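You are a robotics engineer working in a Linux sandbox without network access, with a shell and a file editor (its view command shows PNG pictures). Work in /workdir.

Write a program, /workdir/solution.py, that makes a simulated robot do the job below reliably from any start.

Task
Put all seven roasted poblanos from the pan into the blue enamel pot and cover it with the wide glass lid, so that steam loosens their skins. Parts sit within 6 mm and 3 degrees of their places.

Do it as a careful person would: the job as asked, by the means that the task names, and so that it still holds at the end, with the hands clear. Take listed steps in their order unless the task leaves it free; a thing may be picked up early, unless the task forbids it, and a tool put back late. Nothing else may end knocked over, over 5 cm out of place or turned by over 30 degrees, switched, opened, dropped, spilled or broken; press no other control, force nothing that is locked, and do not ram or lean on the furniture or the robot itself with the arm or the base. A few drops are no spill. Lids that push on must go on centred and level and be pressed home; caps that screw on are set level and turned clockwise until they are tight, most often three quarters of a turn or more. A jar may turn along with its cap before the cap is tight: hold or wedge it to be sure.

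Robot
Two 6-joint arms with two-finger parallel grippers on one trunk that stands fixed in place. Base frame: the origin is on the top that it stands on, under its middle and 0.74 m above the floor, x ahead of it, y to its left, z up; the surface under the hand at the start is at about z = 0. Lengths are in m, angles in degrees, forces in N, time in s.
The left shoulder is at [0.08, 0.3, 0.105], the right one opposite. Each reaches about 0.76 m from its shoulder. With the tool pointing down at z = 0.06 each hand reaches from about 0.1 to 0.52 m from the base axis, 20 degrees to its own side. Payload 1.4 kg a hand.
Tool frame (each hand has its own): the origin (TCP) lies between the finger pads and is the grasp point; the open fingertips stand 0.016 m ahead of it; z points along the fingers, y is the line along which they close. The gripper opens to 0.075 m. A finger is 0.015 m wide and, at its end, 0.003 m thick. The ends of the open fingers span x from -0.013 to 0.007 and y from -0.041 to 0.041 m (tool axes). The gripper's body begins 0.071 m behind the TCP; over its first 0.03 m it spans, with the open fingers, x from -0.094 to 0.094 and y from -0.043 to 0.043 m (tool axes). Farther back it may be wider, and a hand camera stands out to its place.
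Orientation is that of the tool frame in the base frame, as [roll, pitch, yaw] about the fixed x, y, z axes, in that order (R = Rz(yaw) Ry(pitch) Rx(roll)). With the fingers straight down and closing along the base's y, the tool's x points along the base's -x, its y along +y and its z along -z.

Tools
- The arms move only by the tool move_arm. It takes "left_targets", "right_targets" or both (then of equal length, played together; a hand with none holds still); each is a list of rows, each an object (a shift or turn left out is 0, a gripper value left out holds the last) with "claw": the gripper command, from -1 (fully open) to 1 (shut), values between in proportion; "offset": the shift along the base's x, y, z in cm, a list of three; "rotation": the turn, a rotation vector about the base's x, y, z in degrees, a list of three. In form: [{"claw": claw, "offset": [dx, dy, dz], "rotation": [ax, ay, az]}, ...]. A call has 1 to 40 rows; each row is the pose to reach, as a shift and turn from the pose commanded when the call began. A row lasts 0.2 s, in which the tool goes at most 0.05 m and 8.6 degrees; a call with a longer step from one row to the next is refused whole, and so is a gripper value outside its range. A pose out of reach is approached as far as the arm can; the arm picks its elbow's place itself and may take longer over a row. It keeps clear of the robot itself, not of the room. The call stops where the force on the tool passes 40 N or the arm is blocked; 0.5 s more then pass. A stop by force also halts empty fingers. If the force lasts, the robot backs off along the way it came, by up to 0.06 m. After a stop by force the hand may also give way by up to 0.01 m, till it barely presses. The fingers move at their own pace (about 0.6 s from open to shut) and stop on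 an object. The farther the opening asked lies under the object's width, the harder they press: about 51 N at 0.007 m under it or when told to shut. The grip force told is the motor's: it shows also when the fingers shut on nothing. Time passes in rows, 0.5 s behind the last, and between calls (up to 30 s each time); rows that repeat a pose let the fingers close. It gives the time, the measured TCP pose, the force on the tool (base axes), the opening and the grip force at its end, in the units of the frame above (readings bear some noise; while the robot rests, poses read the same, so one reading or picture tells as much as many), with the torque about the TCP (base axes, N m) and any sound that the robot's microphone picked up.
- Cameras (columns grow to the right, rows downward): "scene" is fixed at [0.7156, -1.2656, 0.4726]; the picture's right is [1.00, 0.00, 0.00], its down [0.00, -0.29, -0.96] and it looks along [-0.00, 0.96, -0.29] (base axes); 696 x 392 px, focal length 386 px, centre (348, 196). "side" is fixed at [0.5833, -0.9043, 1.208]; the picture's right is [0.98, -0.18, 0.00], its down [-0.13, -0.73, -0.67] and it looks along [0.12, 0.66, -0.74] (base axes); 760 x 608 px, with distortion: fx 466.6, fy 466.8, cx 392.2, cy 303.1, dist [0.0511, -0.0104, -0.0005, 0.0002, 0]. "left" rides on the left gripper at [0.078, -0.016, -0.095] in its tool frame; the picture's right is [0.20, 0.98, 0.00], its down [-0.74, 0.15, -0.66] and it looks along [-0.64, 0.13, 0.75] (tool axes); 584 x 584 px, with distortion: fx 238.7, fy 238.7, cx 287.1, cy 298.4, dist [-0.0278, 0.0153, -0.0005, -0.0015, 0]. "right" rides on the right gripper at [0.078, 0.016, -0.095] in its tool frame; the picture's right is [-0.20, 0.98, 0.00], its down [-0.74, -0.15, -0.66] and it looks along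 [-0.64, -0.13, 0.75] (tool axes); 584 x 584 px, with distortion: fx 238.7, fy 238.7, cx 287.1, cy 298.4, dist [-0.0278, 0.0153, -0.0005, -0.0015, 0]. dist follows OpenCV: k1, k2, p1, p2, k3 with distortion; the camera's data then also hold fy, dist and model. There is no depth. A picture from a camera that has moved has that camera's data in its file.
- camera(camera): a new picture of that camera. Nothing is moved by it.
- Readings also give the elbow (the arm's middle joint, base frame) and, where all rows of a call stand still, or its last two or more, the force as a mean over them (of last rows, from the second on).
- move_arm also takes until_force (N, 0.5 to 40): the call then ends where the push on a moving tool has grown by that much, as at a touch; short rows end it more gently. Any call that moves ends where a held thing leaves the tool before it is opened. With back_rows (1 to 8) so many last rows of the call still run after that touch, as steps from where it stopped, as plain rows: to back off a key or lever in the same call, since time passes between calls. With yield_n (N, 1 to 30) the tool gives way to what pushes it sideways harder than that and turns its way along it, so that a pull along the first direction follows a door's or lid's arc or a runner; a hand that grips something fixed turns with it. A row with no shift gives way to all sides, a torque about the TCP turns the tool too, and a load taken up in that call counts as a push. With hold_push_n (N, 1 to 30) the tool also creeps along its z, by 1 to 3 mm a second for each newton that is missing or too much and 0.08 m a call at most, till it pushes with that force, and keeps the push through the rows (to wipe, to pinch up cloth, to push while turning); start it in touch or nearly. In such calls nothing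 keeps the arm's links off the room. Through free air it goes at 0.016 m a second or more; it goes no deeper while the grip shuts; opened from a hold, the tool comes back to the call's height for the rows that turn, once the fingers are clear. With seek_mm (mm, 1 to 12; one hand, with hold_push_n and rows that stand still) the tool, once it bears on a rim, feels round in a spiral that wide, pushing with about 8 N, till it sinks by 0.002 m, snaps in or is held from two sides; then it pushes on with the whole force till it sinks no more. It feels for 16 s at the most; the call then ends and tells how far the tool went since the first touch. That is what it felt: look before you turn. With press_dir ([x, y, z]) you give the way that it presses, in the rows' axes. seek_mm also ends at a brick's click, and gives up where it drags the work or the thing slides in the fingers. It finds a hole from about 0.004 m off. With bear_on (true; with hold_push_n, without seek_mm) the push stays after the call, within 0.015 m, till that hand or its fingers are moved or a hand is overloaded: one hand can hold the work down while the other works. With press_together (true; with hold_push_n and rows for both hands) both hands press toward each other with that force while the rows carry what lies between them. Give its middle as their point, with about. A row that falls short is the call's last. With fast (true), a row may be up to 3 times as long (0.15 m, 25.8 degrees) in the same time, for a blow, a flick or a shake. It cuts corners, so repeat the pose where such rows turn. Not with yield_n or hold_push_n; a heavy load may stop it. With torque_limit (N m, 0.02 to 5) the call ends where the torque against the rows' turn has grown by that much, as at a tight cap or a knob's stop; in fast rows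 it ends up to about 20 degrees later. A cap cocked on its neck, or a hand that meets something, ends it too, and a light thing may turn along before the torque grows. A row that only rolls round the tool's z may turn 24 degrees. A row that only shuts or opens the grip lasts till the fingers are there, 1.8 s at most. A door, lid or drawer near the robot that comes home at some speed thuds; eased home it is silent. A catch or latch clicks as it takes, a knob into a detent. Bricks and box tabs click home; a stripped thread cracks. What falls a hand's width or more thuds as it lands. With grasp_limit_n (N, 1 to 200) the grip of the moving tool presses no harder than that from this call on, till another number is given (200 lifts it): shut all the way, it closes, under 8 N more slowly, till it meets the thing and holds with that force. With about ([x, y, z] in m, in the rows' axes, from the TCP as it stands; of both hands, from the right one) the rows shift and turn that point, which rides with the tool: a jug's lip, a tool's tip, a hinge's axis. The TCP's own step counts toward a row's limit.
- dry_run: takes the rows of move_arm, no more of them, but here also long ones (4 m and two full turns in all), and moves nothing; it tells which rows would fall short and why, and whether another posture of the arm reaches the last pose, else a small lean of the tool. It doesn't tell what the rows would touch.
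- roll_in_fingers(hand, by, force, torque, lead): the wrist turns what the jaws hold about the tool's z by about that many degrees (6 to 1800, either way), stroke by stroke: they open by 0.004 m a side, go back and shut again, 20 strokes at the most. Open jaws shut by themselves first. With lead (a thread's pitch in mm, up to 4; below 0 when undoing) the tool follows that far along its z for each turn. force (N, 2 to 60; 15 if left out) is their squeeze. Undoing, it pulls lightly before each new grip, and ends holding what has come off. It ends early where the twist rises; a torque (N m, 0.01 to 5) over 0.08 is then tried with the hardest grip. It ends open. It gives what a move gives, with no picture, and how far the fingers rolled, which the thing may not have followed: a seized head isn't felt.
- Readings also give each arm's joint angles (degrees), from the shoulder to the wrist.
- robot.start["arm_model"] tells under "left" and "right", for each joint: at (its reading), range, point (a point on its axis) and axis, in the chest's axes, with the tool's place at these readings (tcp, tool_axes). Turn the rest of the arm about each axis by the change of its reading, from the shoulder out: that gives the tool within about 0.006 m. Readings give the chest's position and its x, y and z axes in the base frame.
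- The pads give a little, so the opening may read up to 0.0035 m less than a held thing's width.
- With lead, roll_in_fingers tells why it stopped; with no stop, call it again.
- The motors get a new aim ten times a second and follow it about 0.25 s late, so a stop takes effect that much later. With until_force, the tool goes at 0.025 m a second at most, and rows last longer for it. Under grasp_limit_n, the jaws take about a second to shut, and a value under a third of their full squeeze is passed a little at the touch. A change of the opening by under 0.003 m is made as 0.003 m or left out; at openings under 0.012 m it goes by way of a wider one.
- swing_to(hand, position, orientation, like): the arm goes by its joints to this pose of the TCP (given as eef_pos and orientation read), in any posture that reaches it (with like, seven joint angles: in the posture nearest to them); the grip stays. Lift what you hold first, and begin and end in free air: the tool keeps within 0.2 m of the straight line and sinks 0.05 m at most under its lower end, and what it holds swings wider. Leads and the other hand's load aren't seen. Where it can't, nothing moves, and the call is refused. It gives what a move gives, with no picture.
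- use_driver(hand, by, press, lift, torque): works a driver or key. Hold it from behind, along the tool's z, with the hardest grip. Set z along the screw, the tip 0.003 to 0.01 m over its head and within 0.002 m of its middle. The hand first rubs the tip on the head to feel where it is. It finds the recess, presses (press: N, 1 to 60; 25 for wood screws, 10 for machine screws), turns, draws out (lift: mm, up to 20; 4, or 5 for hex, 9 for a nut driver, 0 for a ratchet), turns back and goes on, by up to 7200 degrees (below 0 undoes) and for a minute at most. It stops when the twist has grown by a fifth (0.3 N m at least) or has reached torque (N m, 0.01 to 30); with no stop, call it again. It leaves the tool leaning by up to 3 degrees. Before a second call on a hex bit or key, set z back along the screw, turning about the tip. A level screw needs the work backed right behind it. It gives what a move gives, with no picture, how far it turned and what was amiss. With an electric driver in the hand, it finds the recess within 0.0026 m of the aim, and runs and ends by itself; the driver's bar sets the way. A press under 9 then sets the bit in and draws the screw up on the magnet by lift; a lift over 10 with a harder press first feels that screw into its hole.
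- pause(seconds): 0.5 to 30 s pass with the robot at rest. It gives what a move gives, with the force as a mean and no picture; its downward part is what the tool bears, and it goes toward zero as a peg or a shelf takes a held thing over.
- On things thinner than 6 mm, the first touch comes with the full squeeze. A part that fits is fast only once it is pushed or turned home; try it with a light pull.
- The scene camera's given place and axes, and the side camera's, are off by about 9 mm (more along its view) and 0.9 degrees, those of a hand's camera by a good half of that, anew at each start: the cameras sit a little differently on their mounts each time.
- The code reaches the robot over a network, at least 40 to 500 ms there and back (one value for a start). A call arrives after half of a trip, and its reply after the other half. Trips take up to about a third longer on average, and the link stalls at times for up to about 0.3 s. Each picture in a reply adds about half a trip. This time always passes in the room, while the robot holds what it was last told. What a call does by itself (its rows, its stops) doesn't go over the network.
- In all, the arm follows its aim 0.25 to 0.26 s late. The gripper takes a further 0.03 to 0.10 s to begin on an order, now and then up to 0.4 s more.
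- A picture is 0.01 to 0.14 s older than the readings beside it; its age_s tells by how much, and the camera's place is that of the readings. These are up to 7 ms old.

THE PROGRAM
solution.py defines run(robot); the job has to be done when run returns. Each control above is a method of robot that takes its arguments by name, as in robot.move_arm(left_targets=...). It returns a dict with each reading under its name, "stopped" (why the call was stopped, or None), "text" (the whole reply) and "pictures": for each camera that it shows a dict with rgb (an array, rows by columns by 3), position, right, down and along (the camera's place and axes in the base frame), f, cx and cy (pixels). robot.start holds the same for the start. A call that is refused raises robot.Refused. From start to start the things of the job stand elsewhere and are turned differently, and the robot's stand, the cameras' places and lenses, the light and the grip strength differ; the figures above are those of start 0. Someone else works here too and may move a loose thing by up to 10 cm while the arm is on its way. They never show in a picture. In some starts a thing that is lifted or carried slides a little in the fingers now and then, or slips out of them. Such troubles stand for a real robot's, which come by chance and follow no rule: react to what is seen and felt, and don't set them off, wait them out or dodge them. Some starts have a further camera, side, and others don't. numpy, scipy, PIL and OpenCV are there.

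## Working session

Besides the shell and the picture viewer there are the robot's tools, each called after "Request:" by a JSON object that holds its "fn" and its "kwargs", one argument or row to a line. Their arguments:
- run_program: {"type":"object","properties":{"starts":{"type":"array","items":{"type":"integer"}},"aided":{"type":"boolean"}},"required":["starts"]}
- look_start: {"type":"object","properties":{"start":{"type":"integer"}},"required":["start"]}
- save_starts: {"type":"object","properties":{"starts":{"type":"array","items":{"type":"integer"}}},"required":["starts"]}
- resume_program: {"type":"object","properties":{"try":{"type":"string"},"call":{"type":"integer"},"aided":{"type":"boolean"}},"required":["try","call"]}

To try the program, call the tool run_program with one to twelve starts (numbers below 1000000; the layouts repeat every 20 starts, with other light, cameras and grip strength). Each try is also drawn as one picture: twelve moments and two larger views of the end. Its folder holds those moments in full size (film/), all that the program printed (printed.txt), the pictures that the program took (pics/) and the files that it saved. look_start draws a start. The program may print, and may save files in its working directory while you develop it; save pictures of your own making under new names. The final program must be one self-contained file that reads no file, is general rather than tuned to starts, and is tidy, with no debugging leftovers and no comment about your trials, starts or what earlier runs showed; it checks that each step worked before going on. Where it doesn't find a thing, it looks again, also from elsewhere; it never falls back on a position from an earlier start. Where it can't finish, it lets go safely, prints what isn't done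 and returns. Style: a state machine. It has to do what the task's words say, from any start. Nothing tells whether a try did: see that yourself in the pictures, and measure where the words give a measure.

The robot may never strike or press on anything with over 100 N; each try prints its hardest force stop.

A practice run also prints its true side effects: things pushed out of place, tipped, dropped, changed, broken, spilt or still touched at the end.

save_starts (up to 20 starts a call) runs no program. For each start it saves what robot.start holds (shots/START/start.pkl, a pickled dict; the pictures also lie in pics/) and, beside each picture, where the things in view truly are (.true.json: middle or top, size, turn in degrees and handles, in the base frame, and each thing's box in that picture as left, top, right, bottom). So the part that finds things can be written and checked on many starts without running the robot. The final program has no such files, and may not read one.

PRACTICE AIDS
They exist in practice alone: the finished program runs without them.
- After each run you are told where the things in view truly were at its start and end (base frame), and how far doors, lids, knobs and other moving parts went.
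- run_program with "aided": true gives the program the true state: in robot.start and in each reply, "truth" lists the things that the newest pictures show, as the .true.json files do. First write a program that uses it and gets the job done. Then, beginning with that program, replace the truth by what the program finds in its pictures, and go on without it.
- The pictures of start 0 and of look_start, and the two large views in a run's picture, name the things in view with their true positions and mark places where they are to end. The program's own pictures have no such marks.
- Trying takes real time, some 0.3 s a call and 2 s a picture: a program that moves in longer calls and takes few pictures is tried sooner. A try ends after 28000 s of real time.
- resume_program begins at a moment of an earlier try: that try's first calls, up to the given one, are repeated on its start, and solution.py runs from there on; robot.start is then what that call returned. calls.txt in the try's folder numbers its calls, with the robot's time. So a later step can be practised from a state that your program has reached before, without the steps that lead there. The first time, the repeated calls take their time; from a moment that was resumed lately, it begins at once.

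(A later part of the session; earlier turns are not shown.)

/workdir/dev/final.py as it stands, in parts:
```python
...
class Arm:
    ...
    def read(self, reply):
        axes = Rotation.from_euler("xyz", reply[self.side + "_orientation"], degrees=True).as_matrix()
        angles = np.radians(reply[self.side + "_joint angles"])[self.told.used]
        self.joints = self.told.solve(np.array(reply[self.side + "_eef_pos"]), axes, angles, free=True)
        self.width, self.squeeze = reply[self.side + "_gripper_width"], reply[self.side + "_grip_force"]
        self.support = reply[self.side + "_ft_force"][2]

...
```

```bash
cd /workdir/dev && cat > seat.py <<'E'
import re,glob,sys,numpy as np
for run in sorted(sum([glob.glob('/workdir/runs/'+a+'*') for a in sys.argv[1:]],[])):
    try: B=open(run+'/dev.log').read().split('STATE ')
    except: continue
    for b in B:
        if b.startswith('seat_lid'):
            R=[(np.array(m[0].split(','),float),np.array(m[1].split(','),float)) for m in re.findall(r'REL \(array\(\[(.*?)\]\), array\(\[(.*?)\]\)',b)]
            low=[i for i,r in enumerate(R) if r[0][2]<113]
            if low: print(run.split('/')[-1],len(R),'before',R[low[0]-1][0],'|',' ; '.join('%s t%.1f'%(R[i][0],np.hypot(*R[i][1])) for i in low[:4]))
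E
python seat.py 009 010 014 017 018 019 022 023 024 | awk -F';' '{n[NF]++; if(NF>1) print} END{for(k in n) print k, n[k]}' | cut -c1-200; python seat.py 010 014 022 023 024 | awk -F';' 'NF==1' | cut -c1-120 | head -50
```

```text
009_start11 4 before [ -4.5   1.6 114.4] | [ -4.2   1.3 103. ] t1.6 ; [ 1.   1.5 98.8] t0.2
009_start13 5 before [  3.7  14.6 143.2] | [ -2.2   6.6 112.1] t1.9 ; [ -2.9   6.6 106. ] t2.1 ; [ -1.5   0.6 101.2] t0.1
010_start29 3 before [  7.6   1.  146.9] | [ -3.    5.1 110.4] t2.1 ; [-0.2  1.1 99.6] t0.1
010_start32 3 before [ -5.   -1.4 147. ] | [ -3.9   2.1 112.8] t2.0 ; [-1.1  2.  99.5] t0.1
010_start34 4 before [ -1.6   5.1 115.6] | [ -0.7   2.3 105.1] t1.6 ; [ -0.4  -0.7 101.2] t0.1
014_start22 4 before [  3.5  12.8 141.4] | [ -3.7   6.6 108.7] t2.5 ; [ -1.5   1.  101.2] t0.2
014_start42 3 before [  7.2  11.4 139.8] | [ -1.8   6.3 107. ] t2.2 ; [ -1.1   1.7 101.1] t0.1
017_start9 3 before [  7.7   0.3 148.6] | [ -2.3   4.8 107.6] t1.8 ; [-0.1  1.1 99.4] t0.0
018_start9 3 before [  2.6  -0.2 148.1] | [ -3.4   0.4 108. ] t2.3 ; [ 0.   2.9 98.7] t0.1
019_start2 4 before [ -3.3   2.6 113.9] | [ -3.5   3.3 105.4] t1.7 ; [  1.1   0.4 100.6] t0.2
023_start19 14 before [ -1.4   0.3 119.3] | [  1.9  -1.5 104.4] t1.9 ; [  1.9  -1.5 104.4] t1.9 ; [  2.   -1.1 104.3] t1.9 ; [  2.1  -0.9 104.2] t1.9
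023_start9 5 before [  5.8  -5.5 147.5] | [ -7.6   2.9 111.9] t2.0 ; [ -0.2   1.  100.9] t0.1
024_start9 3 before [  3.4  -3.2 152.1] | [ -5.5   3.2 112.2] t1.9 ; [ -0.7   0.4 103.4] t0.9
1 52
2 11
3 1
4 1
010_start24 5 before [ -1.5   1.1 120. ] | [ -0.8   0.4 100.7] t0.1
010_start25 3 before [ -4.6   3.4 115. ] | [  0.5   0.5 100.5] t0.2
010_start30 5 before [  1.2   1.4 122.2] | [  0.2   1.1 101.3] t0.2
010_start35 5 before [ -1.4   0.5 122. ] | [-1.000e-01  2.000e-01  1.007e+02] t0.1
010_start36 6 before [1.000e-01 1.400e+00 1.211e+02] | [  1.1   1.8 100.8] t0.2
010_start37 6 before [ -1.6   0.7 121.4] | [ -1.3   0.3 100.8] t0.1
010_start38 4 before [  0.    1.4 121.5] | [ -0.    0.  100.6] t0.2
010_start39 5 before [ -1.   -0.  121.7] | [ -1.2   0.8 100.5] t0.3
010_start43 4 before [ -1.   -0.3 121.4] | [  0.8   0.  100.8] t0.4
014_start20 3 before [ -2.2   4.8 113.9] | [ -0.9   1.3 100.9] t0.2
014_start21 4 before [ -1.3  -0.2 121. ] | [-6.000e-01 -1.000e-01  1.007e+02] t0.1
014_start23 4 before [ -0.5  -0.4 121.8] | [ -1.8   0.6 101.1] t0.1
014_start26 3 before [ -2.1   1.5 114.9] | [  0.2   0.8 100.9] t0.1
014_start27 5 before [  0.5  -0.3 123.2] | [ -1.2   1.  100.5] t0.0
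014_start28 3 before [ -1.2   3.6 113.9] | [ -0.4   0.4 100.4] t0.0
014_start31 4 before [-7.000e-01 -1.000e-01  1.228e+02] | [ 0.5  2.1 99.4] t0.2
014_start33 4 before [ -0.   -0.4 121.2] | [  0.5  -0.2 100.6] t0.1
014_start40 3 before [ -2.9   5.2 114.8] | [ -0.3   0.7 100.8] t0.1
014_start41 4 before [  1.4  -0.6 121.1] | [-0.6 -0.4 98.9] t0.1
022_start12 5 before [ 1.000e-01 -5.000e-01  1.239e+02] | [-1.000e-01  0.000e+00  1.004e+02] t0.3
022_start14 6 before [ -0.5  -1.1 123.3] | [ -0.9   0.5 100.8] t0.1
022_start15 5 before [ -0.3   0.4 118.7] | [ -0.6   1.7 100.4] t0.1
022_start18 5 before [ -0.6   0.5 121.9] | [ -0.6   0.5 100.5] t0.2
022_start3 4 before [ -0.3  -0.4 122.4] | [-2.000e-01  1.000e-01  1.007e+02] t0.1
022_start9 4 before [  0.2   0.4 123.7] | [-1.2  2.6 99.6] t0.1
023_start12 4 before [8.000e-01 1.000e-01 1.245e+02] | [ -0.7   1.5 100.5] t0.3
023_start14 4 before [ -0.    1.  121.7] | [ -0.3   0.7 100.9] t0.1
023_start15 4 before [ -1.3   1.3 120.5] | [ -0.9   0.8 100.7] t0.1
023_start18 5 before [ -0.7   1.8 120.7] | [ -0.5   1.2 100.5] t0.3
023_start19 4 before [ -0.2   0.4 122.1] | [ -1.2   0.9 100.6] t0.4
023_start3 5 before [  0.   -1.2 121.8] | [ -0.9   0.9 101. ] t0.1
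023_start7 4 before [ -1.7   0.7 120.4] | [ -1.2  -0.  100.6] t0.1
024_start12 4 before [ -0.7   1.2 121. ] | [  0.7   0.8 100.4] t0.3
024_start15 2 before [  0.4   0.4 143.9] | [ -0.2  -2.1 100.8] t0.4
024_start19 3 before [ -0.2   1.7 121.6] | [ 2.000e-01 -1.000e-01  1.007e+02] t0.4
024_start3 3 before [  0.    1.4 119.8] | [ -0.8   0.3 101.1] t0.2
024_start7 5 before [  0.5  -1.4 122.9] | [  0.3  -0.6 100.6] t0.1
```

```bash
cd /workdir/dev; ls; cat build.sh; wc -l p*.py; cat p0_const.py p5_arm.py
```

```text
all_left.png
all_right.png
all_scene.png
all_side.png
base0.py
build.sh
cam0.py
collect1.py
crop.py
ditch.py
exp1.py
exp2.py
exp3.py
exp4.py
exp5.py
exp6.py
exp7.py
exp8.py
final.py
findview.py
gl.py
grips.py
kin.py
lib.py
moved.py
o5.txt
old_p5.txt
old_p6.txt
p0_const.py
p1_geom.py
p2_fit.py
p3_shapes.py
p4_find.py
p5_arm.py
p6_job.py
potmv.py
regr.py
seat.py
show.py
summ.py
sv.py
t1.py
t2.py
t3.py
t4.py
t5.py
t6.py
t7.py
t8.py
t_cov.py
t_gain.py
t_m.py
t_m2.py
t_rel.py
t_sv.py
t_sv2.py
t_vp.py
track.py
v.png
v2.png
wrap.py
#!/bin/bash
cd /workdir/dev; cat p0_const.py p1_geom.py p2_fit.py p3_shapes.py p4_find.py p5_arm.py p6_job.py > final.py
if [ "$1" = final ]; then cp final.py ../solution.py; else cat final.py wrap.py > ../solution.py; fi
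python -m py_compile ../solution.py && python -m pyflakes final.py 2>/dev/null; true
   23 p0_const.py
  181 p1_geom.py
  131 p2_fit.py
   86 p3_shapes.py
  237 p4_find.py
  228 p5_arm.py
  493 p6_job.py
   10 potmv.py
 1389 total
"""Puts seven poblanos from the pan into the blue pot and covers it with the glass lid.

The right hand carries the poblanos. The left hand sets the lid on while the right hand's camera
watches. Everything is found with the hand cameras. Lengths are in metres, angles in radians.
"""
from collections import Counter
from itertools import product

import cv2
import numpy as np
from scipy import ndimage
from scipy.optimize import least_squares
from scipy.spatial.transform import Rotation

POBLANOS = 7
PAN_FLOOR, PAN_RIM, POBLANO_MIDDLE, POBLANO_TOP = 0.004, 0.014, 0.02, 0.037
POT_RADIUS, POT_HEIGHT, HANDLE_REACH = 0.142, 0.110, 0.178
LID_RADIUS, BAND_HEIGHT, SEAT_HEIGHT = 0.145, 0.0118, 0.102
KNOB_RADIUS, KNOB_HEIGHT = 0.0195, 0.052
OPEN_WIDTH, FINGERTIP, TRUNK_REACH, SHOULDER_RADIUS = 0.075, 0.016, 0.12, 0.058
GENTLE_GRIP, FIRM_GRIP = 13, 200
POBLANO_TRAVEL, LID_TRAVEL = 0.185, 0.207
UP = np.array([0.0, 0.0, 1.0])


# ---------------------------------------------------------------- one arm

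class Trouble(Exception):
    """A move was stopped or cannot be made."""


def gripper_hull(width):
    """Points on the outside of the gripper and its camera, in tool axes."""
    half = width / 2
    edges = [((0.007, half + 0.004, FINGERTIP), (0.007, half + 0.008, -0.012)),
             ((0.007, half + 0.008, -0.012), (0.007, half + 0.026, -0.06)),
             ((-0.008, half + 0.004, FINGERTIP), (-0.075, half + 0.022, -0.06)),
             ((-0.094, 0.045, -0.071), (0.094, 0.045, -0.071)),
             ((-0.094, 0.045, -0.071), (-0.094, 0.045, -0.16)),
             ((0.094, 0.045, -0.071), (0.11, 0.045, -0.12)),
             ((-0.094, 0.0, -0.071), (0.094, 0.0, -0.071))]
    side = np.concatenate([np.linspace(start, end, 7) for start, end in edges])
    return np.r_[side, side * [1, -1, 1]]


class Arm:
    """Moves by joint angles, allows for the joints' friction and sag, and looks through its camera."""

    def __init__(self, robot, side, travel_height):
        self.robot, self.side, self.travel_height = robot, side, travel_height
        self.told, self.chain = Chain(robot.start, side), Chain(robot.start, side)
        self.doubt = np.eye(3) * 0.05 ** 2
        self.friction = np.radians([0.3, 0.8, 0.75, 0.7, 1.0, 0.85])
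        self.sag, self.way, self.rises = np.zeros(6), np.zeros(6), [0.0]
        self.read(robot.start)
        self.aim = self.joints
        self.shut, self.taken_at, self.empty_sag = False, None, self.sag
        self.first_view = View.of(robot.start["pictures"][side])
        tcp, axes = self.told.pose(self.joints)
        self.told_mount = self.mount = axes.T @ (self.first_view.eye - tcp), axes.T @ self.first_view.axes

    @property
    def tcp(self):
        return self.chain.pose(self.joints)[0]

    @property
    def axes(self):
        return self.chain.pose(self.joints)[1]

    def read(self, reply):
        axes = Rotation.from_euler("xyz", reply[self.side + "_orientation"], degrees=True).as_matrix()
        angles = np.radians(reply[self.side + "_joint angles"])[self.told.used]
        self.joints = self.told.solve(np.array(reply[self.side + "_eef_pos"]), axes, angles, free=True)
        self.width, self.squeeze = reply[self.side + "_gripper_width"], reply[self.side + "_grip_force"]
        self.support = reply[self.side + "_ft_force"][2]

    def reach(self, position, axes):
        joints = self.chain.leaning(position, axes)
        if joints is None:
            raise Trouble(f"the {self.side} hand cannot reach {np.round(position, 2)}")
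        return joints

    def lean_needed(self, position):
        """How far the fingers must lean outward to get to a position; a right angle if they cannot."""
        joints = self.chain.leaning(position, fingers_down(self.chain.bearing(position)))
        return np.pi / 2 if joints is None else np.arccos(min(-self.chain.pose(joints)[1][2, 2], 1.0))

    def play(self, aims, claw=None, **options):
        """One row for each set of joint angles."""
        start, start_axes = self.told.pose(self.aim)
        rows = [{"offset": (100 * (position - start)).tolist(),
                 "rotation": np.degrees(turn_between(start_axes, axes)).tolist()}
                for position, axes in map(self.told.pose, aims)]
        if claw is not None:
            rows[0]["claw"] = float(claw)
        reply = self.robot.move_arm(**{self.side + "_targets": rows}, **options)
        self.read(reply)
        self.aim = self.joints
        if reply["stopped"]:
            raise Trouble(reply["stopped"])
        if "out of reach" in reply["text"] or np.abs(self.joints - aims[-1]).max() > 0.2:
            self.robot.swing_to(hand=self.side, position=reply[self.side + "_eef_pos"],
                                orientation=reply[self.side + "_orientation"], like=reply[self.side + "_joint angles"])
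            raise Trouble(f"the {self.side} hand fell short")
        self.aim = aims[-1]

    def eased(self, aims, pace):
        """Rows along a path of joint angles that speed up, go `pace` metres a row and slow down."""
        path = np.concatenate([np.linspace(start, end, 12) for start, end in zip(aims, aims[1:])])
        poses = [self.told.pose(joints) for joints in path]
        length = np.cumsum([0] + [max(np.linalg.norm(b[0] - a[0]), 0.32 * np.linalg.norm(turn_between(a[1], b[1])), 1e-9)
                                  for a, b in zip(poses, poses[1:])])
        rows = np.arange(1, int(np.ceil(length[-1] / pace)) + 3)
        progress = np.cumsum(np.minimum(np.minimum(rows, rows[::-1]), 3))
        return np.array([np.interp(length[-1] * progress / progress[-1], length, joint) for joint in path.T]).T

    def move(self, *goals, pace=0.04, touching=False, **options):
        """Goes through the given joint angles and, in free air, learns from how far it fell short."""
        if not goals:
            return
        aims = [self.aim]
        for start, goal in zip((self.joints, *goals), goals):
            moving = np.abs(goal - start) > 0.002
            self.way = np.where(moving, np.sign(goal - start), self.way)
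            aims.append(goal + self.sag + self.friction * self.way)
        rows = self.eased(aims, pace)
        for first in range(0, len(rows), 39):
            part = rows[first:first + 39]
            self.play([*part, part[-1]], **options)
        if not touching:
            missing = np.clip(goals[-1] - self.joints, -0.04, 0.04) * moving
            self.sag = np.clip(self.sag + 0.5 * missing, -0.035, 0.035)
            self.friction = np.clip(self.friction + 0.2 * missing * self.way, 0.002, 0.025)

    def settle(self, goal, within, **options):
        """Goes to the joint angles and corrects until the TCP is this near."""
        for _ in range(4):
            self.move(goal, **options)
            if np.linalg.norm(self.chain.pose(goal)[0] - self.tcp) < within:
                break

    def touch_down(self, place, axes):
        """Lowers the TCP in small steps, from 3 cm over a place, until the tool rests on something."""
        self.settle(self.reach(place + 0.03 * UP, axes), 0.004, pace=0.012)
        for height in place[2] + np.arange(0.024, -0.025, -0.005):
            before = self.tcp[2]
            self.move(self.reach(at_height(place, height), axes), pace=0.008, touching=True)
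            if self.tcp[2] > max(before - 0.002, height + (0.004 if self.support > 3.5 else 0.009)):
                break
        self.relax()

    def rests_at(self, height):
        """Corrects the arm's model by the known height at which the TCP rests."""
        self.rises.append(self.chain.rise + height - self.tcp[2])
        self.chain.rise = np.median(self.rises)

    def relax(self):
        """Takes the push off whatever the tool touches."""
        self.way = np.zeros(6)
        self.play(self.eased([self.aim, self.joints + self.sag], 0.01))

    def set_fingers(self, width, force=FIRM_GRIP):
        self.shut = width == 0
        self.play([self.aim] * 4, 1 - 2 * min(width, OPEN_WIDTH) / OPEN_WIDTH, grasp_limit_n=force)

    def grip(self, force):
        """Shuts the fingers and waits until they have come to rest."""
        if not self.shut:
            self.taken_at, self.empty_sag = self.joints, self.sag
        for _ in range(6):
            before = self.width
            self.set_fingers(0.0, force)
            if abs(self.width - before) < 0.0008 and self.width < OPEN_WIDTH - 0.003:
                break

    def holds(self):
        return self.shut and self.squeeze > 1.5 and 0.015 < self.width < 0.066

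    def let_go(self):
        """Opens without a jolt and draws the fingers back."""
        self.sag = self.empty_sag
        self.relax()
        self.set_fingers(OPEN_WIDTH)
        self.move(self.reach(self.tcp - 0.06 * self.axes[:, 2], self.axes), pace=0.02)

    def put_back(self):
        """Sets what the fingers hold down where it was taken from."""
        place, axes = self.chain.pose(self.taken_at)
        self.travel(self.reach(at_height(place, self.travel_height), axes), pace=0.02)
        self.touch_down(place, axes)
        self.let_go()

    def look(self):
        view = View.of(self.robot.camera(camera=self.side)["pictures"][self.side])
        axes = view.axes @ self.told_mount[1].T
        self.joints = self.told.solve(view.eye - axes @ self.told_mount[0], axes, self.joints, free=True)
        view = view.without(hand_mask(view.placed(*self.mount), self.width, self.holds()))
        return view.placed(self.tcp + self.axes @ self.mount[0], self.axes @ self.mount[1])

    def calibrate(self):
        """Finds where the camera truly sits from the outline of the open fingers."""
        def mount(values):
            return self.told_mount[0] + values[:3], turn(values[3:]) @ self.told_mount[1]

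        views = [self.first_view, self.look()]
        values, support, _ = fit_outline(views, lambda values: finger_outline(views[0].placed(*mount(values))),
                                         np.zeros(6), [0.006] * 3 + [0.008] * 3, 30)
        if support > 0.5:
            self.mount = mount(values)

    def level_by(self, thing):
        """Corrects the arm's model by a thing that stands level on the table. Gives its corrected place."""
        tcp, _, _, axes = self.chain.links(self.joints)
        effect = np.c_[np.cross(axes[3:], thing.centre - tcp), axes[3:, :2]].T
        tilting = effect[3:]
        gain = self.doubt @ tilting.T @ np.linalg.inv(tilting @ self.doubt @ tilting.T + np.eye(2) * 0.014 ** 2)
        change = -gain @ thing.values[3:]
        self.doubt += np.eye(3) * 0.003 ** 2 - gain @ tilting @ self.doubt
        self.chain.skew = self.chain.skew + change
        return Round(thing.values + effect @ change, thing.support)

    def viewpoint(self, points, eye, floor):
        """Joints that show the points clear of the fingers, from near `eye`, with the hand above `floor`."""
        hull = gripper_hull(OPEN_WIDTH)

        def misfit(joints):
            tcp, axes = self.chain.pose(joints)
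            camera = tcp + axes @ self.mount[0]
            x, y, z = ((points - camera) @ axes @ self.mount[1]).T
            across, up = np.arctan2(x, z), np.arctan2(-y, z)
            beyond = np.r_[np.abs(across) - np.radians(46), up - np.radians(48), np.radians(10) - up]
            return np.r_[np.maximum(beyond, 0) / 0.03, (camera - eye) / 0.04,
                         max(0, floor - tcp[2] - (hull @ axes[2]).min()) / 0.003, max(0, TRUNK_REACH - tcp[0]) / 0.01,
                         0.5 * (joints[5] - self.joints[5])]

        low, high = self.chain.low, self.chain.high
        swing = self.chain.seed(points.mean(0), np.eye(3))[0]
        fits = [least_squares(misfit, np.clip([swing, -0.1, 1.3, 1.4, np.pi / 2, roll], low + 0.01, high - 0.01),
                              bounds=(low, high), max_nfev=40, ftol=1e-4) for roll in (-1.5, 0, 1.5)]
        return min(fits, key=lambda fit: fit.cost).x

    def ascent(self, height):
        """Joint angles on the way straight up to a height."""
        tcp, axes = self.chain.pose(self.joints)
        steps = int(np.ceil((height - tcp[2] - 0.015) / 0.045))
        way = [self.chain.leaning(at_height(tcp, z), axes) for z in np.linspace(tcp[2], height, max(steps, 0) + 1)[1:]]
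        return [joints for joints in way if joints is not None]

    def travel(self, *goals, **options):
        """Goes to the goals, rising first if the hand is low."""
        self.move(*self.ascent(self.travel_height), *goals, **options)
```

```bash
cd /workdir/dev; cat p6_job.py
```

```text
# ---------------------------------------------------------------- planning round the pot

class Pot:
    """What is known of the pot: its place, its handles' direction and what lies in it."""

    def __init__(self, centre):
        self.centre, self.handles, self.contents = centre, None, None

    def clearance(self, points):
        """The least distance of points from the pot and its handles."""
        offset = points - self.centre
        at_handle = True if self.handles is None else np.abs(offset @ heading(self.handles + np.pi / 2)) < 0.06
        beside = apart(offset, [0, 0]) - np.where(at_handle, HANDLE_REACH, POT_RADIUS)
        above = offset[..., 2] - POT_HEIGHT
        return np.where(above > 0, np.hypot(np.maximum(beside, 0), above), beside).min(-1)

    @staticmethod
    def lowest(place, hull):
        """How low a body may go into the pot at a place (from its middle) and keep off its wall and floor."""
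        over_wall = apart(place + hull, [0, 0]) > POT_RADIUS - 0.019
        return (np.where(over_wall, POT_HEIGHT + 0.01, 0.01) - hull[:, 2]).max()


def plan_grasp(arm, poblano, others, pot, planned=None):
    """Place and tool axes, near the `planned` ones, for taking a poblano across its widest part; or None."""
    hull = gripper_hull(OPEN_WIDTH)
    options = []
    for end, twist, along, across in product((0, np.pi), np.radians([0, -22, 22]),
                                             np.radians([0, -12, 12, -24, 24, 30]), np.radians([0, -10, 10])):
        yaw = poblano.angle + end + twist
        axes = leant(leant(fingers_down(yaw), along, yaw), across, yaw + np.pi / 2)
        change = 0 if planned is None else np.linalg.norm(turn_between(planned, axes))
        for aside in (0.0,) if twist else (0.0, -0.005, 0.005, -0.009, 0.009):
            place = poblano.centre + 0.003 * heading(poblano.angle) + aside * heading(yaw + np.pi / 2)
            points = place + hull @ axes.T
            room = pot.clearance(points)
            low = points[points[:, 2] < POBLANO_TOP + 0.005]
            crowding = sum(max(0, 0.004 - other.distance(low).min()) for other in others)
            if room > 0.006 and apart(points, arm.chain.points[0]).min() > SHOULDER_RADIUS:
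                awkward = abs(along) + 3 * (abs(across) + abs(twist)) + 30 * abs(aside) + 2.5 * min(change, 0.6)
                options.append((awkward + 40 * max(0, 0.022 - room) + 80 * crowding, place, axes))
    least, plan = np.inf, None
    for cost, place, axes in sorted(options, key=lambda option: option[0]):
        if cost >= least:
            break
        joints = arm.chain.solve(place, axes)
        if joints is not None:
            cost += 0.02 * abs(joints[5]) + 0.05 * abs(joints[5] - arm.joints[5]) + 2 * max(0, abs(joints[5]) - 1.85)
            if cost < least:
                least, plan = cost, (place, axes)
    return plan


def plan_release(arm, pot, held):
    """Joint angles down into the pot: to a free spot if there is one, near the wall, and as low as is safe."""
    every = np.s_[1::5, 1::5]
    places, patch = square_grid([0, 0], POT_RADIUS, 0)[every].reshape(-1, 3), square_grid([0, 0], 0.068, 0)
    hull = np.r_[gripper_hull(arm.width + 0.016), circle([0, 0], 1, 0) * [0.058, 0.026, 0]]
    bearing, outward = arm.chain.bearing(pot.centre), np.linspace(-0.1, 0.1, 9)
    leans = [arm.lean_needed(pot.centre + step * heading(bearing) + 0.06 * UP) for step in outward]
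    leans = np.take(leans, np.searchsorted(outward, places @ heading(bearing)), mode="clip")
    spots = []
    for yaw in bearing + np.radians(np.arange(-100, 101, 20)):
        fingers = (np.abs(patch @ heading(yaw)) < 0.018) & (np.abs(patch @ heading(yaw + np.pi / 2)) < 0.04)
        footprint = ((Poblano([0, 0, 0], yaw + held).distance(patch) < 0.004) | fingers).astype(np.float32)
        overlap = cv2.filter2D(np.maximum(pot.contents, 0), -1, footprint / footprint.sum(),
                               borderType=cv2.BORDER_CONSTANT)[every].ravel()
        costs = 20 * overlap - 22 * apart(places, [0, 0]) + 0.1 * abs(yaw - facing(arm.axes))
        for place, lean, cost, free in zip(places, leans, costs, overlap < 0.02):
            height = max(0.028 if free else 0.064, pot.lowest(place, hull @ leant(fingers_down(yaw), lean, bearing).T))
            if height < 0.09:
                spots.append((cost, height, place, yaw))
    least, way = np.inf, None
    for cost, height, place, yaw in sorted(spots, key=lambda spot: spot[0] + 50 * spot[1])[:40]:
        if cost + 50 * height >= least:
            break
        joints = []
        for z in (POBLANO_TRAVEL, 0.15, height + 0.03, height + 0.02, height + 0.01, height):
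            step = arm.chain.leaning(pot.centre + at_height(place, z), fingers_down(yaw))
            if step is None or z < pot.lowest(place, hull @ arm.chain.pose(step)[1].T) - 0.002:
                break
            joints.append(step)
            if cost + 50 * z < least:
                least, way = cost + 50 * z, list(joints)
    return way


def tilt_of(normal):
    axis = np.cross(UP, normal)
    return (unit(axis) * np.arctan2(np.linalg.norm(axis), normal[2]))[:2]


def is_seated(lid):
    return apart(lid.centre, [0, 0]) < 0.0052 and lid.centre[2] < SEAT_HEIGHT + 0.0035 and lid.slant < 0.026


# ---------------------------------------------------------------- the job

class Job:
    """A state machine: each state does one step, checks it and names the next state."""

    POBLANO_AREAS = [(0.39, -0.28), (0.42, -0.14), (0.26, -0.3), (0.36, -0.42), (0.22, -0.1), (0.5, -0.3)]
    POT_AREAS = [(0.33, 0.05), (0.33, -0.1), (0.3, 0.2), (0.45, 0.0), (0.22, 0.0)]
    LID_AREAS = [(0.4, 0.41), (0.35, 0.28), (0.3, 0.5), (0.45, 0.2), (0.3, 0.1)]
    WIDE, CLOSE = 0.14, 0.07
    MOST_VISITS = {"survey": 80, "approach": 60, "recover": 20, "watch_pot": 12, "find_lid": 12, "recover_lid": 8}

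    def __init__(self, robot):
        self.robot = robot
        self.left, self.right = Arm(robot, "left", LID_TRAVEL), Arm(robot, "right", POBLANO_TRAVEL)
        self.visits = Counter()
        self.pot = self.pot_seen = None
        self.tried_at, self.taken_from, self.areas, self.searches = [], [], [], 0
        self.waiting, self.target, self.plan = [], None, None
        self.lid = self.lid_place = self.lid_in_hand = self.lid_seen = None
        self.delivered, self.lost_one, self.covering, self.covered = 0, False, False, False

    def run(self):
        state = "raise_hands"
        while state:
            self.visits[state] += 1
            if self.visits[state] > self.MOST_VISITS.get(state, 40):
                state = self.give_up(f"too many tries to {state.replace('_', ' ')}")
                break
            try:
                state = getattr(self, state)()
            except (Trouble, self.robot.Refused):
                state = "recover_lid" if self.covering else "recover"

    def give_up(self, reason):
        for arm in (self.right, self.left):
            for _ in range(3):
                try:
                    if arm.holds():
                        arm.put_back()
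                    arm.travel()
                    break
                except (Trouble, self.robot.Refused):
                    continue
        print(f"Not done, because {reason}: {self.delivered} of {POBLANOS} poblanos are known to be in the pot, "
              f"and it is {'' if self.covered else 'not '}covered.")

    # ------------------------------------------------------------ getting ready

    def raise_hands(self):
        for arm in (self.left, self.right):
            arm.move(*arm.ascent(0.23), pace=0.03, claw=-1)
        self.left.move(self.lid_viewpoint(self.LID_AREAS[0]))
        self.left.calibrate()
        self.right.move(self.pot_viewpoint(self.POT_AREAS[0]))
        self.right.calibrate()
        return "find_pot"

    def pot_viewpoint(self, place):
        eye = at_height(place, 0.34) - 0.16 * heading(self.right.chain.bearing(place))
        return self.right.viewpoint(circle(place, 0.18, POT_HEIGHT), eye, 0.18)

    def find_pot(self):
        for place in ([self.pot.centre] if self.pot else []) + self.POT_AREAS:
            self.right.travel(self.pot_viewpoint(place))
            if self.note_pot():
                return "watch_pot" if self.covering else "carry" if self.right.holds() else "approach"
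        return self.give_up("the pot was not found")

    def note_pot(self):
        """Looks at the pot with the right camera. Tells whether it is there."""
        view = self.right.look()
        seen = find_pot(view, self.pot.centre if self.pot else None)
        if seen is None:
            return False
        self.pot = self.pot or Pot(seen.centre)
        handles = handle_direction(view, seen)
        if handles is not None:
            self.pot.handles = handles
        if not self.right.holds():
            contents = pot_contents(view, seen)
            if self.lost_one and area_gained(self.pot.contents, contents) > 0.0018:
                self.delivered += 1
            self.pot.contents, self.lost_one = contents, False
        self.pot.centre = self.right.level_by(seen).centre
        return True

    # ------------------------------------------------------------ the poblanos

    def poblanos_near(self, place, reach):
        return [poblano for poblano in find_poblanos(self.right.look(), place, reach, self.pot.centre)
                if poblano.centre[0] > TRUNK_REACH and apart(poblano.centre, self.right.chain.points[0]) > 0.1]

    def least_match(self):
        """How well a poblano has to match; less when the search for a missing one is repeated."""
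        return 0.7 - 0.05 * max(self.searches - 1, 0)

    def survey(self):
        """Looks for poblanos outside the pot: where they are likely, and everywhere while some are missing."""
        if not self.areas:
            self.searches += 1
            if self.searches > (1 if self.delivered >= POBLANOS else 3):
                self.covering = True
                return "watch_pot"
            if self.taken_from:
                pan = np.mean(self.taken_from, axis=0)
                self.areas += [(pan, self.WIDE), (self.pot.centre + 0.2 * unit(pan - self.pot.centre), self.WIDE)]
            if self.delivered < POBLANOS:
                self.areas += [(place, self.WIDE) for place in self.POBLANO_AREAS]
        place, radius = self.areas.pop(0)
        eye = at_height(place, 0.26 + 0.6 * radius)
        self.right.travel(self.right.viewpoint(circle(place, radius, POBLANO_MIDDLE), eye, 0.21))
        found = self.poblanos_near(place, radius + 0.14)
        self.waiting = [poblano for poblano in found if poblano.match > self.least_match()]
        if not self.waiting and radius == self.WIDE:
            self.areas[:0] = [(poblano.centre, self.CLOSE) for poblano in found[:2] if poblano.match > 0.55]
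        return "approach" if self.waiting else "survey"

    def approach(self):
        """Comes down over the next poblano in two stages, looking again at each."""
        arm = self.right
        if not self.waiting:
            return "survey"
        target = max(self.waiting, key=lambda poblano: poblano.match)
        self.waiting.remove(target)
        plan, distance = plan_grasp(arm, target, self.waiting, self.pot), 0.085
        for looks in range(1, 6):
            self.target = target
            if plan is None:
                at_pot = apart(target.centre, self.pot.centre) < POT_RADIUS + 0.1
                return "make_room" if at_pot and self.visits["make_room"] < 2 else "approach"
            place, axes = plan
            above = place - distance * axes[:, 2]
            hover = arm.reach(above, axes)
            if apart(above, arm.tcp) > 0.09 or abs(hover[5] - arm.joints[5]) > 0.6:
                arm.travel(arm.reach(at_height(above, POBLANO_TRAVEL - 0.015), fingers_down(facing(axes))), hover)
            else:
                arm.move(hover, pace=0.02)
            others = self.poblanos_near(target.centre, 0.16)
            clear = [poblano for poblano in others if poblano.match > self.least_match() - 0.06]
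            if not clear:
                return "survey"
            target = min(clear, key=lambda poblano: apart(poblano.centre, target.centre))
            others.remove(target)
            self.waiting = [poblano for poblano in self.waiting if apart(poblano.centre, target.centre) > 0.035]
            plan = plan_grasp(arm, target, others, self.pot, axes)
            if plan is not None:
                shift, twist = apart(plan[0], place), np.linalg.norm(turn_between(axes, plan[1]))
                near = shift < 0.03 and twist < 0.5
                if near and looks > 3 or distance < 0.05 and shift < 0.012 and twist < 0.3:
                    self.target, self.plan = target, plan
                    return "grasp"
                distance = 0.047 if near else 0.085
        return "approach"

    def make_room(self):
        """Pushes the pot a little, with shut fingers, away from a poblano that lies against it."""
        arm, away = self.right, unit(at_height(self.pot.centre - self.target.centre, 0))
        axes = fingers_down(np.arctan2(away[1], away[0]))
        start = self.pot.centre - (HANDLE_REACH + 0.025) * away + 0.1 * UP
        touch = start + (self.pot.clearance(start[None]) - 0.007) * away
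        arm.travel(arm.reach(at_height(start, POBLANO_TRAVEL), axes), claw=1, grasp_limit_n=GENTLE_GRIP)
        arm.move(arm.reach(start, axes), pace=0.02)
        arm.move(arm.reach(touch + 0.045 * away, axes), pace=0.008, touching=True)
        self.pot.centre = self.pot.centre + ((arm.tcp - touch) @ away) * away
        arm.move(arm.reach(touch, axes), pace=0.02)
        self.areas.insert(0, (self.target.centre, self.CLOSE))
        return "inspect_pot"

    def grasp(self):
        """Puts the fingertips lightly down on both sides of the poblano and shuts them gently on its widest part."""
        arm, (place, axes) = self.right, self.plan
        place = at_height(place, PAN_FLOOR - (gripper_hull(OPEN_WIDTH) @ axes[2]).min())
        side = (0, 1, -1)[sum(apart(place, earlier) < 0.03 for earlier in self.tried_at) % 3]
        self.tried_at.append(place)
        arm.touch_down(place, axes)
        if side:
            self.draw_aside(place, axes, side * (self.pot.centre - place))
        if arm.tcp[2] > place[2] + 0.018:
            return "recover"
        if not side:
            arm.rests_at(place[2])
        arm.grip(GENTLE_GRIP)
        on_taper, with_pan_rim = 0.037 < arm.width < 0.046, arm.width > 0.0502
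        if not side and (on_taper or with_pan_rim):
            shift = 0.008 * heading(self.target.angle) + 0.003 * UP if on_taper else 0.013 * UP
            arm.set_fingers(OPEN_WIDTH)
            arm.settle(arm.reach(place + shift, axes), 0.002, pace=0.008)
            arm.grip(GENTLE_GRIP)
        return "lift" if arm.holds() else "recover"

    def draw_aside(self, place, axes, direction):
        """Shifts a poblano that was missed before, so that a finger fits between it and a rim or a neighbour."""
        arm, across = self.right, unit(at_height(axes[:, 1], 0))
        aside = place + 0.02 * np.sign(across @ direction) * across
        over = np.clip(place[2] + PAN_RIM, arm.tcp[2] + 0.001, arm.tcp[2] + PAN_RIM + 0.001)
        arm.settle(arm.reach(at_height(place, over), axes), 0.002, pace=0.008)
        arm.set_fingers(0.06, GENTLE_GRIP)
        for height in (over, max(over - 0.02, place[2] - 0.006)):
            arm.move(arm.reach(at_height(aside, height), axes), pace=0.008, touching=True)
        arm.relax()

    def lift(self):
        arm = self.right
        arm.move(*arm.ascent(arm.tcp[2] + 0.05), pace=0.02)
        if not arm.holds():
            return "recover"
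        self.taken_from.append(self.tried_at.pop())
        return "carry"

    def over_pot(self):
        arm = self.right
        bearing = arm.chain.bearing(self.pot.centre)
        roll = np.clip(wrapped(facing(arm.axes) - bearing), -1.6, 1.6)
        return arm.reach(self.pot.centre - 0.045 * heading(bearing) + POBLANO_TRAVEL * UP, fingers_down(bearing + roll))

    def carry(self):
        expected = self.pot.centre
        self.right.travel(self.over_pot(), pace=0.028)
        if not self.right.holds():
            return "recover"
        if not self.note_pot():
            return "find_pot"
        return "release" if apart(expected, self.pot.centre) < 0.04 else "carry"

    def release(self):
        arm = self.right
        way = plan_release(arm, self.pot, np.pi * round((self.target.angle - facing(self.plan[1])) / np.pi))
        if way is None:
            return self.give_up("no place in the pot is within reach")
        arm.move(*way, pace=0.025)
        if not arm.holds():
            return "recover"
        arm.set_fingers(arm.width + 0.016, GENTLE_GRIP)
        self.delivered += 1
        self.areas, self.searches = [], 0
        arm.move(*way[-2::-1], pace=0.03)
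        return "inspect_pot"

    def inspect_pot(self):
        self.right.travel(self.over_pot(), claw=-1, grasp_limit_n=FIRM_GRIP)
        return "approach" if self.note_pot() else "find_pot"

    def recover(self):
        """After a stop, a missed grip or a slip: carries on if the poblano is still held, else looks for it."""
        arm = self.right
        if arm.shut:
            arm.grip(GENTLE_GRIP)
            if arm.holds():
                return "carry"
            self.lost_one = apart(arm.tcp, self.pot.centre) < POT_RADIUS + 0.1 and arm.tcp[2] > 0.09
            arm.set_fingers(0.05)
        self.waiting, self.areas, self.searches = [], [(arm.tcp, self.WIDE)], 0
        arm.travel()
        return "inspect_pot" if self.pot else "find_pot"

    # ------------------------------------------------------------ the lid

    def watch_pot(self):
        """Brings the right camera to where it sees the pot's foot, its rim and the space above."""
        centre = self.pot.centre
        points = np.r_[circle(centre, LID_RADIUS, 0.15), circle(centre, POT_RADIUS, 0)]
        self.right.travel(self.right.viewpoint(points, at_height(centre, 0.33) - 0.32 * heading(1.4), 0.22))
        self.pot_seen = find_pot(self.right.look(), centre)
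        if self.pot_seen is None:
            return "find_pot"
        self.pot.centre = self.pot_seen.centre
        if apart(centre, self.pot.centre) > 0.04:
            return "watch_pot"
        return "seat_lid" if self.left.holds() else "find_lid"

    def lid_viewpoint(self, place):
        eye = at_height(place, 0.33) - 0.22 * heading(self.left.chain.bearing(place))
        return self.left.viewpoint(circle(place, 0.2, 0.04), eye, 0.19)

    def find_lid(self):
        for place in ([self.lid.centre] if self.lid else []) + self.LID_AREAS + [self.pot.centre]:
            self.left.travel(self.lid_viewpoint(place))
            lid = find_lid(self.left.look(), place, self.pot.centre)
            if lid:
                on_table = lid.slant < 0.14 and lid.centre[2] < 0.03
                self.lid = self.left.level_by(lid) if on_table else lid
                if on_table or self.lid_place is None:
                    self.lid_place = self.lid.centre
                return "take_lid"
        return self.give_up("the lid was not found")

    def lid_grip_axes(self):
        """Tool axes, for a level lid, with just the lean that lets the hand lift it and carry it over the pot."""
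        places = [at_height(place, LID_TRAVEL) for place in (self.lid.centre, self.lid_place, self.pot.centre)]
        lean = max(self.left.lean_needed(place) for place in places)
        bearing = self.left.chain.bearing(self.lid.centre)
        return leant(fingers_down(bearing), max(lean + 0.06, 0.3), bearing)

    def take_lid(self):
        """Brings the fingers round the knob in three stages, looking again at each, and shuts them."""
        arm, upright, distance = self.left, self.lid_grip_axes(), 0.1
        for _ in range(9):
            axes, knob = self.lid.tilt @ upright, self.lid.at(KNOB_HEIGHT + 0.002)
            arm.move(arm.reach(knob - distance * axes[:, 2], axes), pace=0.04 if distance > 0.05 else 0.012)
            lid = fit_lid(arm.look(), self.lid.values)
            if lid is None:
                return "find_lid"
            self.lid, seen = lid, lid.at(KNOB_HEIGHT + 0.002)
            if distance == 0 and np.linalg.norm(seen - arm.tcp) < 0.004:
                arm.grip(FIRM_GRIP)
                self.lid_in_hand = arm.axes.T @ (lid.at(KNOB_HEIGHT) - arm.tcp), arm.axes.T @ lid.tilt
                return "lift_lid" if arm.holds() else "recover_lid"
            if np.linalg.norm(seen - knob) < 0.015:
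                distance = 0.04 if distance > 0.05 else 0
            else:
                distance = 0.1
        return "find_lid"

    def held_lid(self):
        """Where the lid should be by the left arm's readings."""
        normal = self.left.axes @ self.lid_in_hand[1][:, 2]
        return Round([*(self.left.tcp + self.left.axes @ self.lid_in_hand[0] - KNOB_HEIGHT * normal),
                      *tilt_of(normal)])

    def lid_over(self, place):
        """Joints that hold the lid level over a place, higher than the pot."""
        arm = self.left
        axes = self.held_lid().tilt.T @ arm.axes
        axes = turn((arm.chain.bearing(place) - facing(axes)) * UP) @ axes
        return arm.reach(at_height(place, LID_TRAVEL) - axes @ self.lid_in_hand[0], axes)

    def lift_lid(self):
        """Lifts the lid and holds it beside the pot."""
        arm = self.left
        arm.move(*arm.ascent(min(arm.tcp[2] + 0.04, LID_TRAVEL)), pace=0.012)
        arm.settle(self.lid_over(self.held_lid().centre), 0.008, pace=0.02)
        if apart(self.held_lid().centre, self.lid_place) > 0.03:
            arm.move(self.lid_over(self.lid_place), pace=0.02)
        return "watch_pot" if arm.holds() else "recover_lid"

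    def lid_on_pot(self, guess, knob=False):
        """The lid as the right camera sees it, relative to the pot; or None."""
        view = self.right.look()
        pot, lid = refit_pot_wall(view, self.pot_seen), fit_lid(view, guess, knob)
        if pot is None or lid is None:
            return None
        self.pot_seen, self.lid_seen = pot, lid
        return Round([*((lid.centre - pot.centre) @ pot.tilt), *tilt_of(lid.tilt[:, 2] @ pot.tilt)])

    def seat_lid(self):
        """Carries the lid over the pot, centres and levels it by sight and lowers it until it is home."""
        arm, views_apart = self.left, np.zeros(5)
        arm.move(self.lid_over(self.pot.centre), pace=0.02)
        for _ in range(14):
            held = self.held_lid()
            lid = self.lid_on_pot(held.values + views_apart)
            if lid is None or not arm.holds():
                break
            if is_seated(lid):
                return "let_go_of_lid"
            views_apart = self.lid_seen.values - held.values
            off, edge = apart(lid.centre, [0, 0]), lid.centre[2] - LID_RADIUS * lid.slant
            if off < 0.002 and lid.slant < 0.03 or edge < POT_HEIGHT + 0.001 and off < 0.007:
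                height = SEAT_HEIGHT - 0.01
            else:
                height = POT_HEIGHT + (0.012 if off < 0.03 and lid.slant < 0.1 else 0.03)
            goal = held.centre + lid.tilt.T @ (arm.tcp - held.centre) + height * UP - lid.centre
            arm.move(arm.reach(goal, lid.tilt.T @ arm.axes), pace=0.008, touching=height < POT_HEIGHT)
        return "recover_lid"

    def let_go_of_lid(self):
        self.lid = self.held_lid()
        self.left.let_go()
        self.left.travel(self.lid_viewpoint(self.LID_AREAS[0]))
        return "check_cover"

    def check_cover(self):
        lid = self.lid_on_pot(self.lid_seen.values, knob=True)
        if lid is None or not is_seated(lid):
            return "find_lid"
        self.covered = True
        return None if self.delivered >= POBLANOS else self.give_up("no further poblano was found")

    def recover_lid(self):
        """After a stop or a slip: carries on while the lid is held, takes it anew if that did not help."""
        arm = self.left
        if arm.shut:
            arm.grip(FIRM_GRIP)
            if arm.holds() and self.visits["recover_lid"] % 2:
                return "lift_lid"
            if arm.holds():
                arm.put_back()
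            else:
                self.lid = self.held_lid()
                arm.let_go()
        return "find_lid" if self.pot_seen else "watch_pot"


def run(robot):
    Job(robot).run()
```

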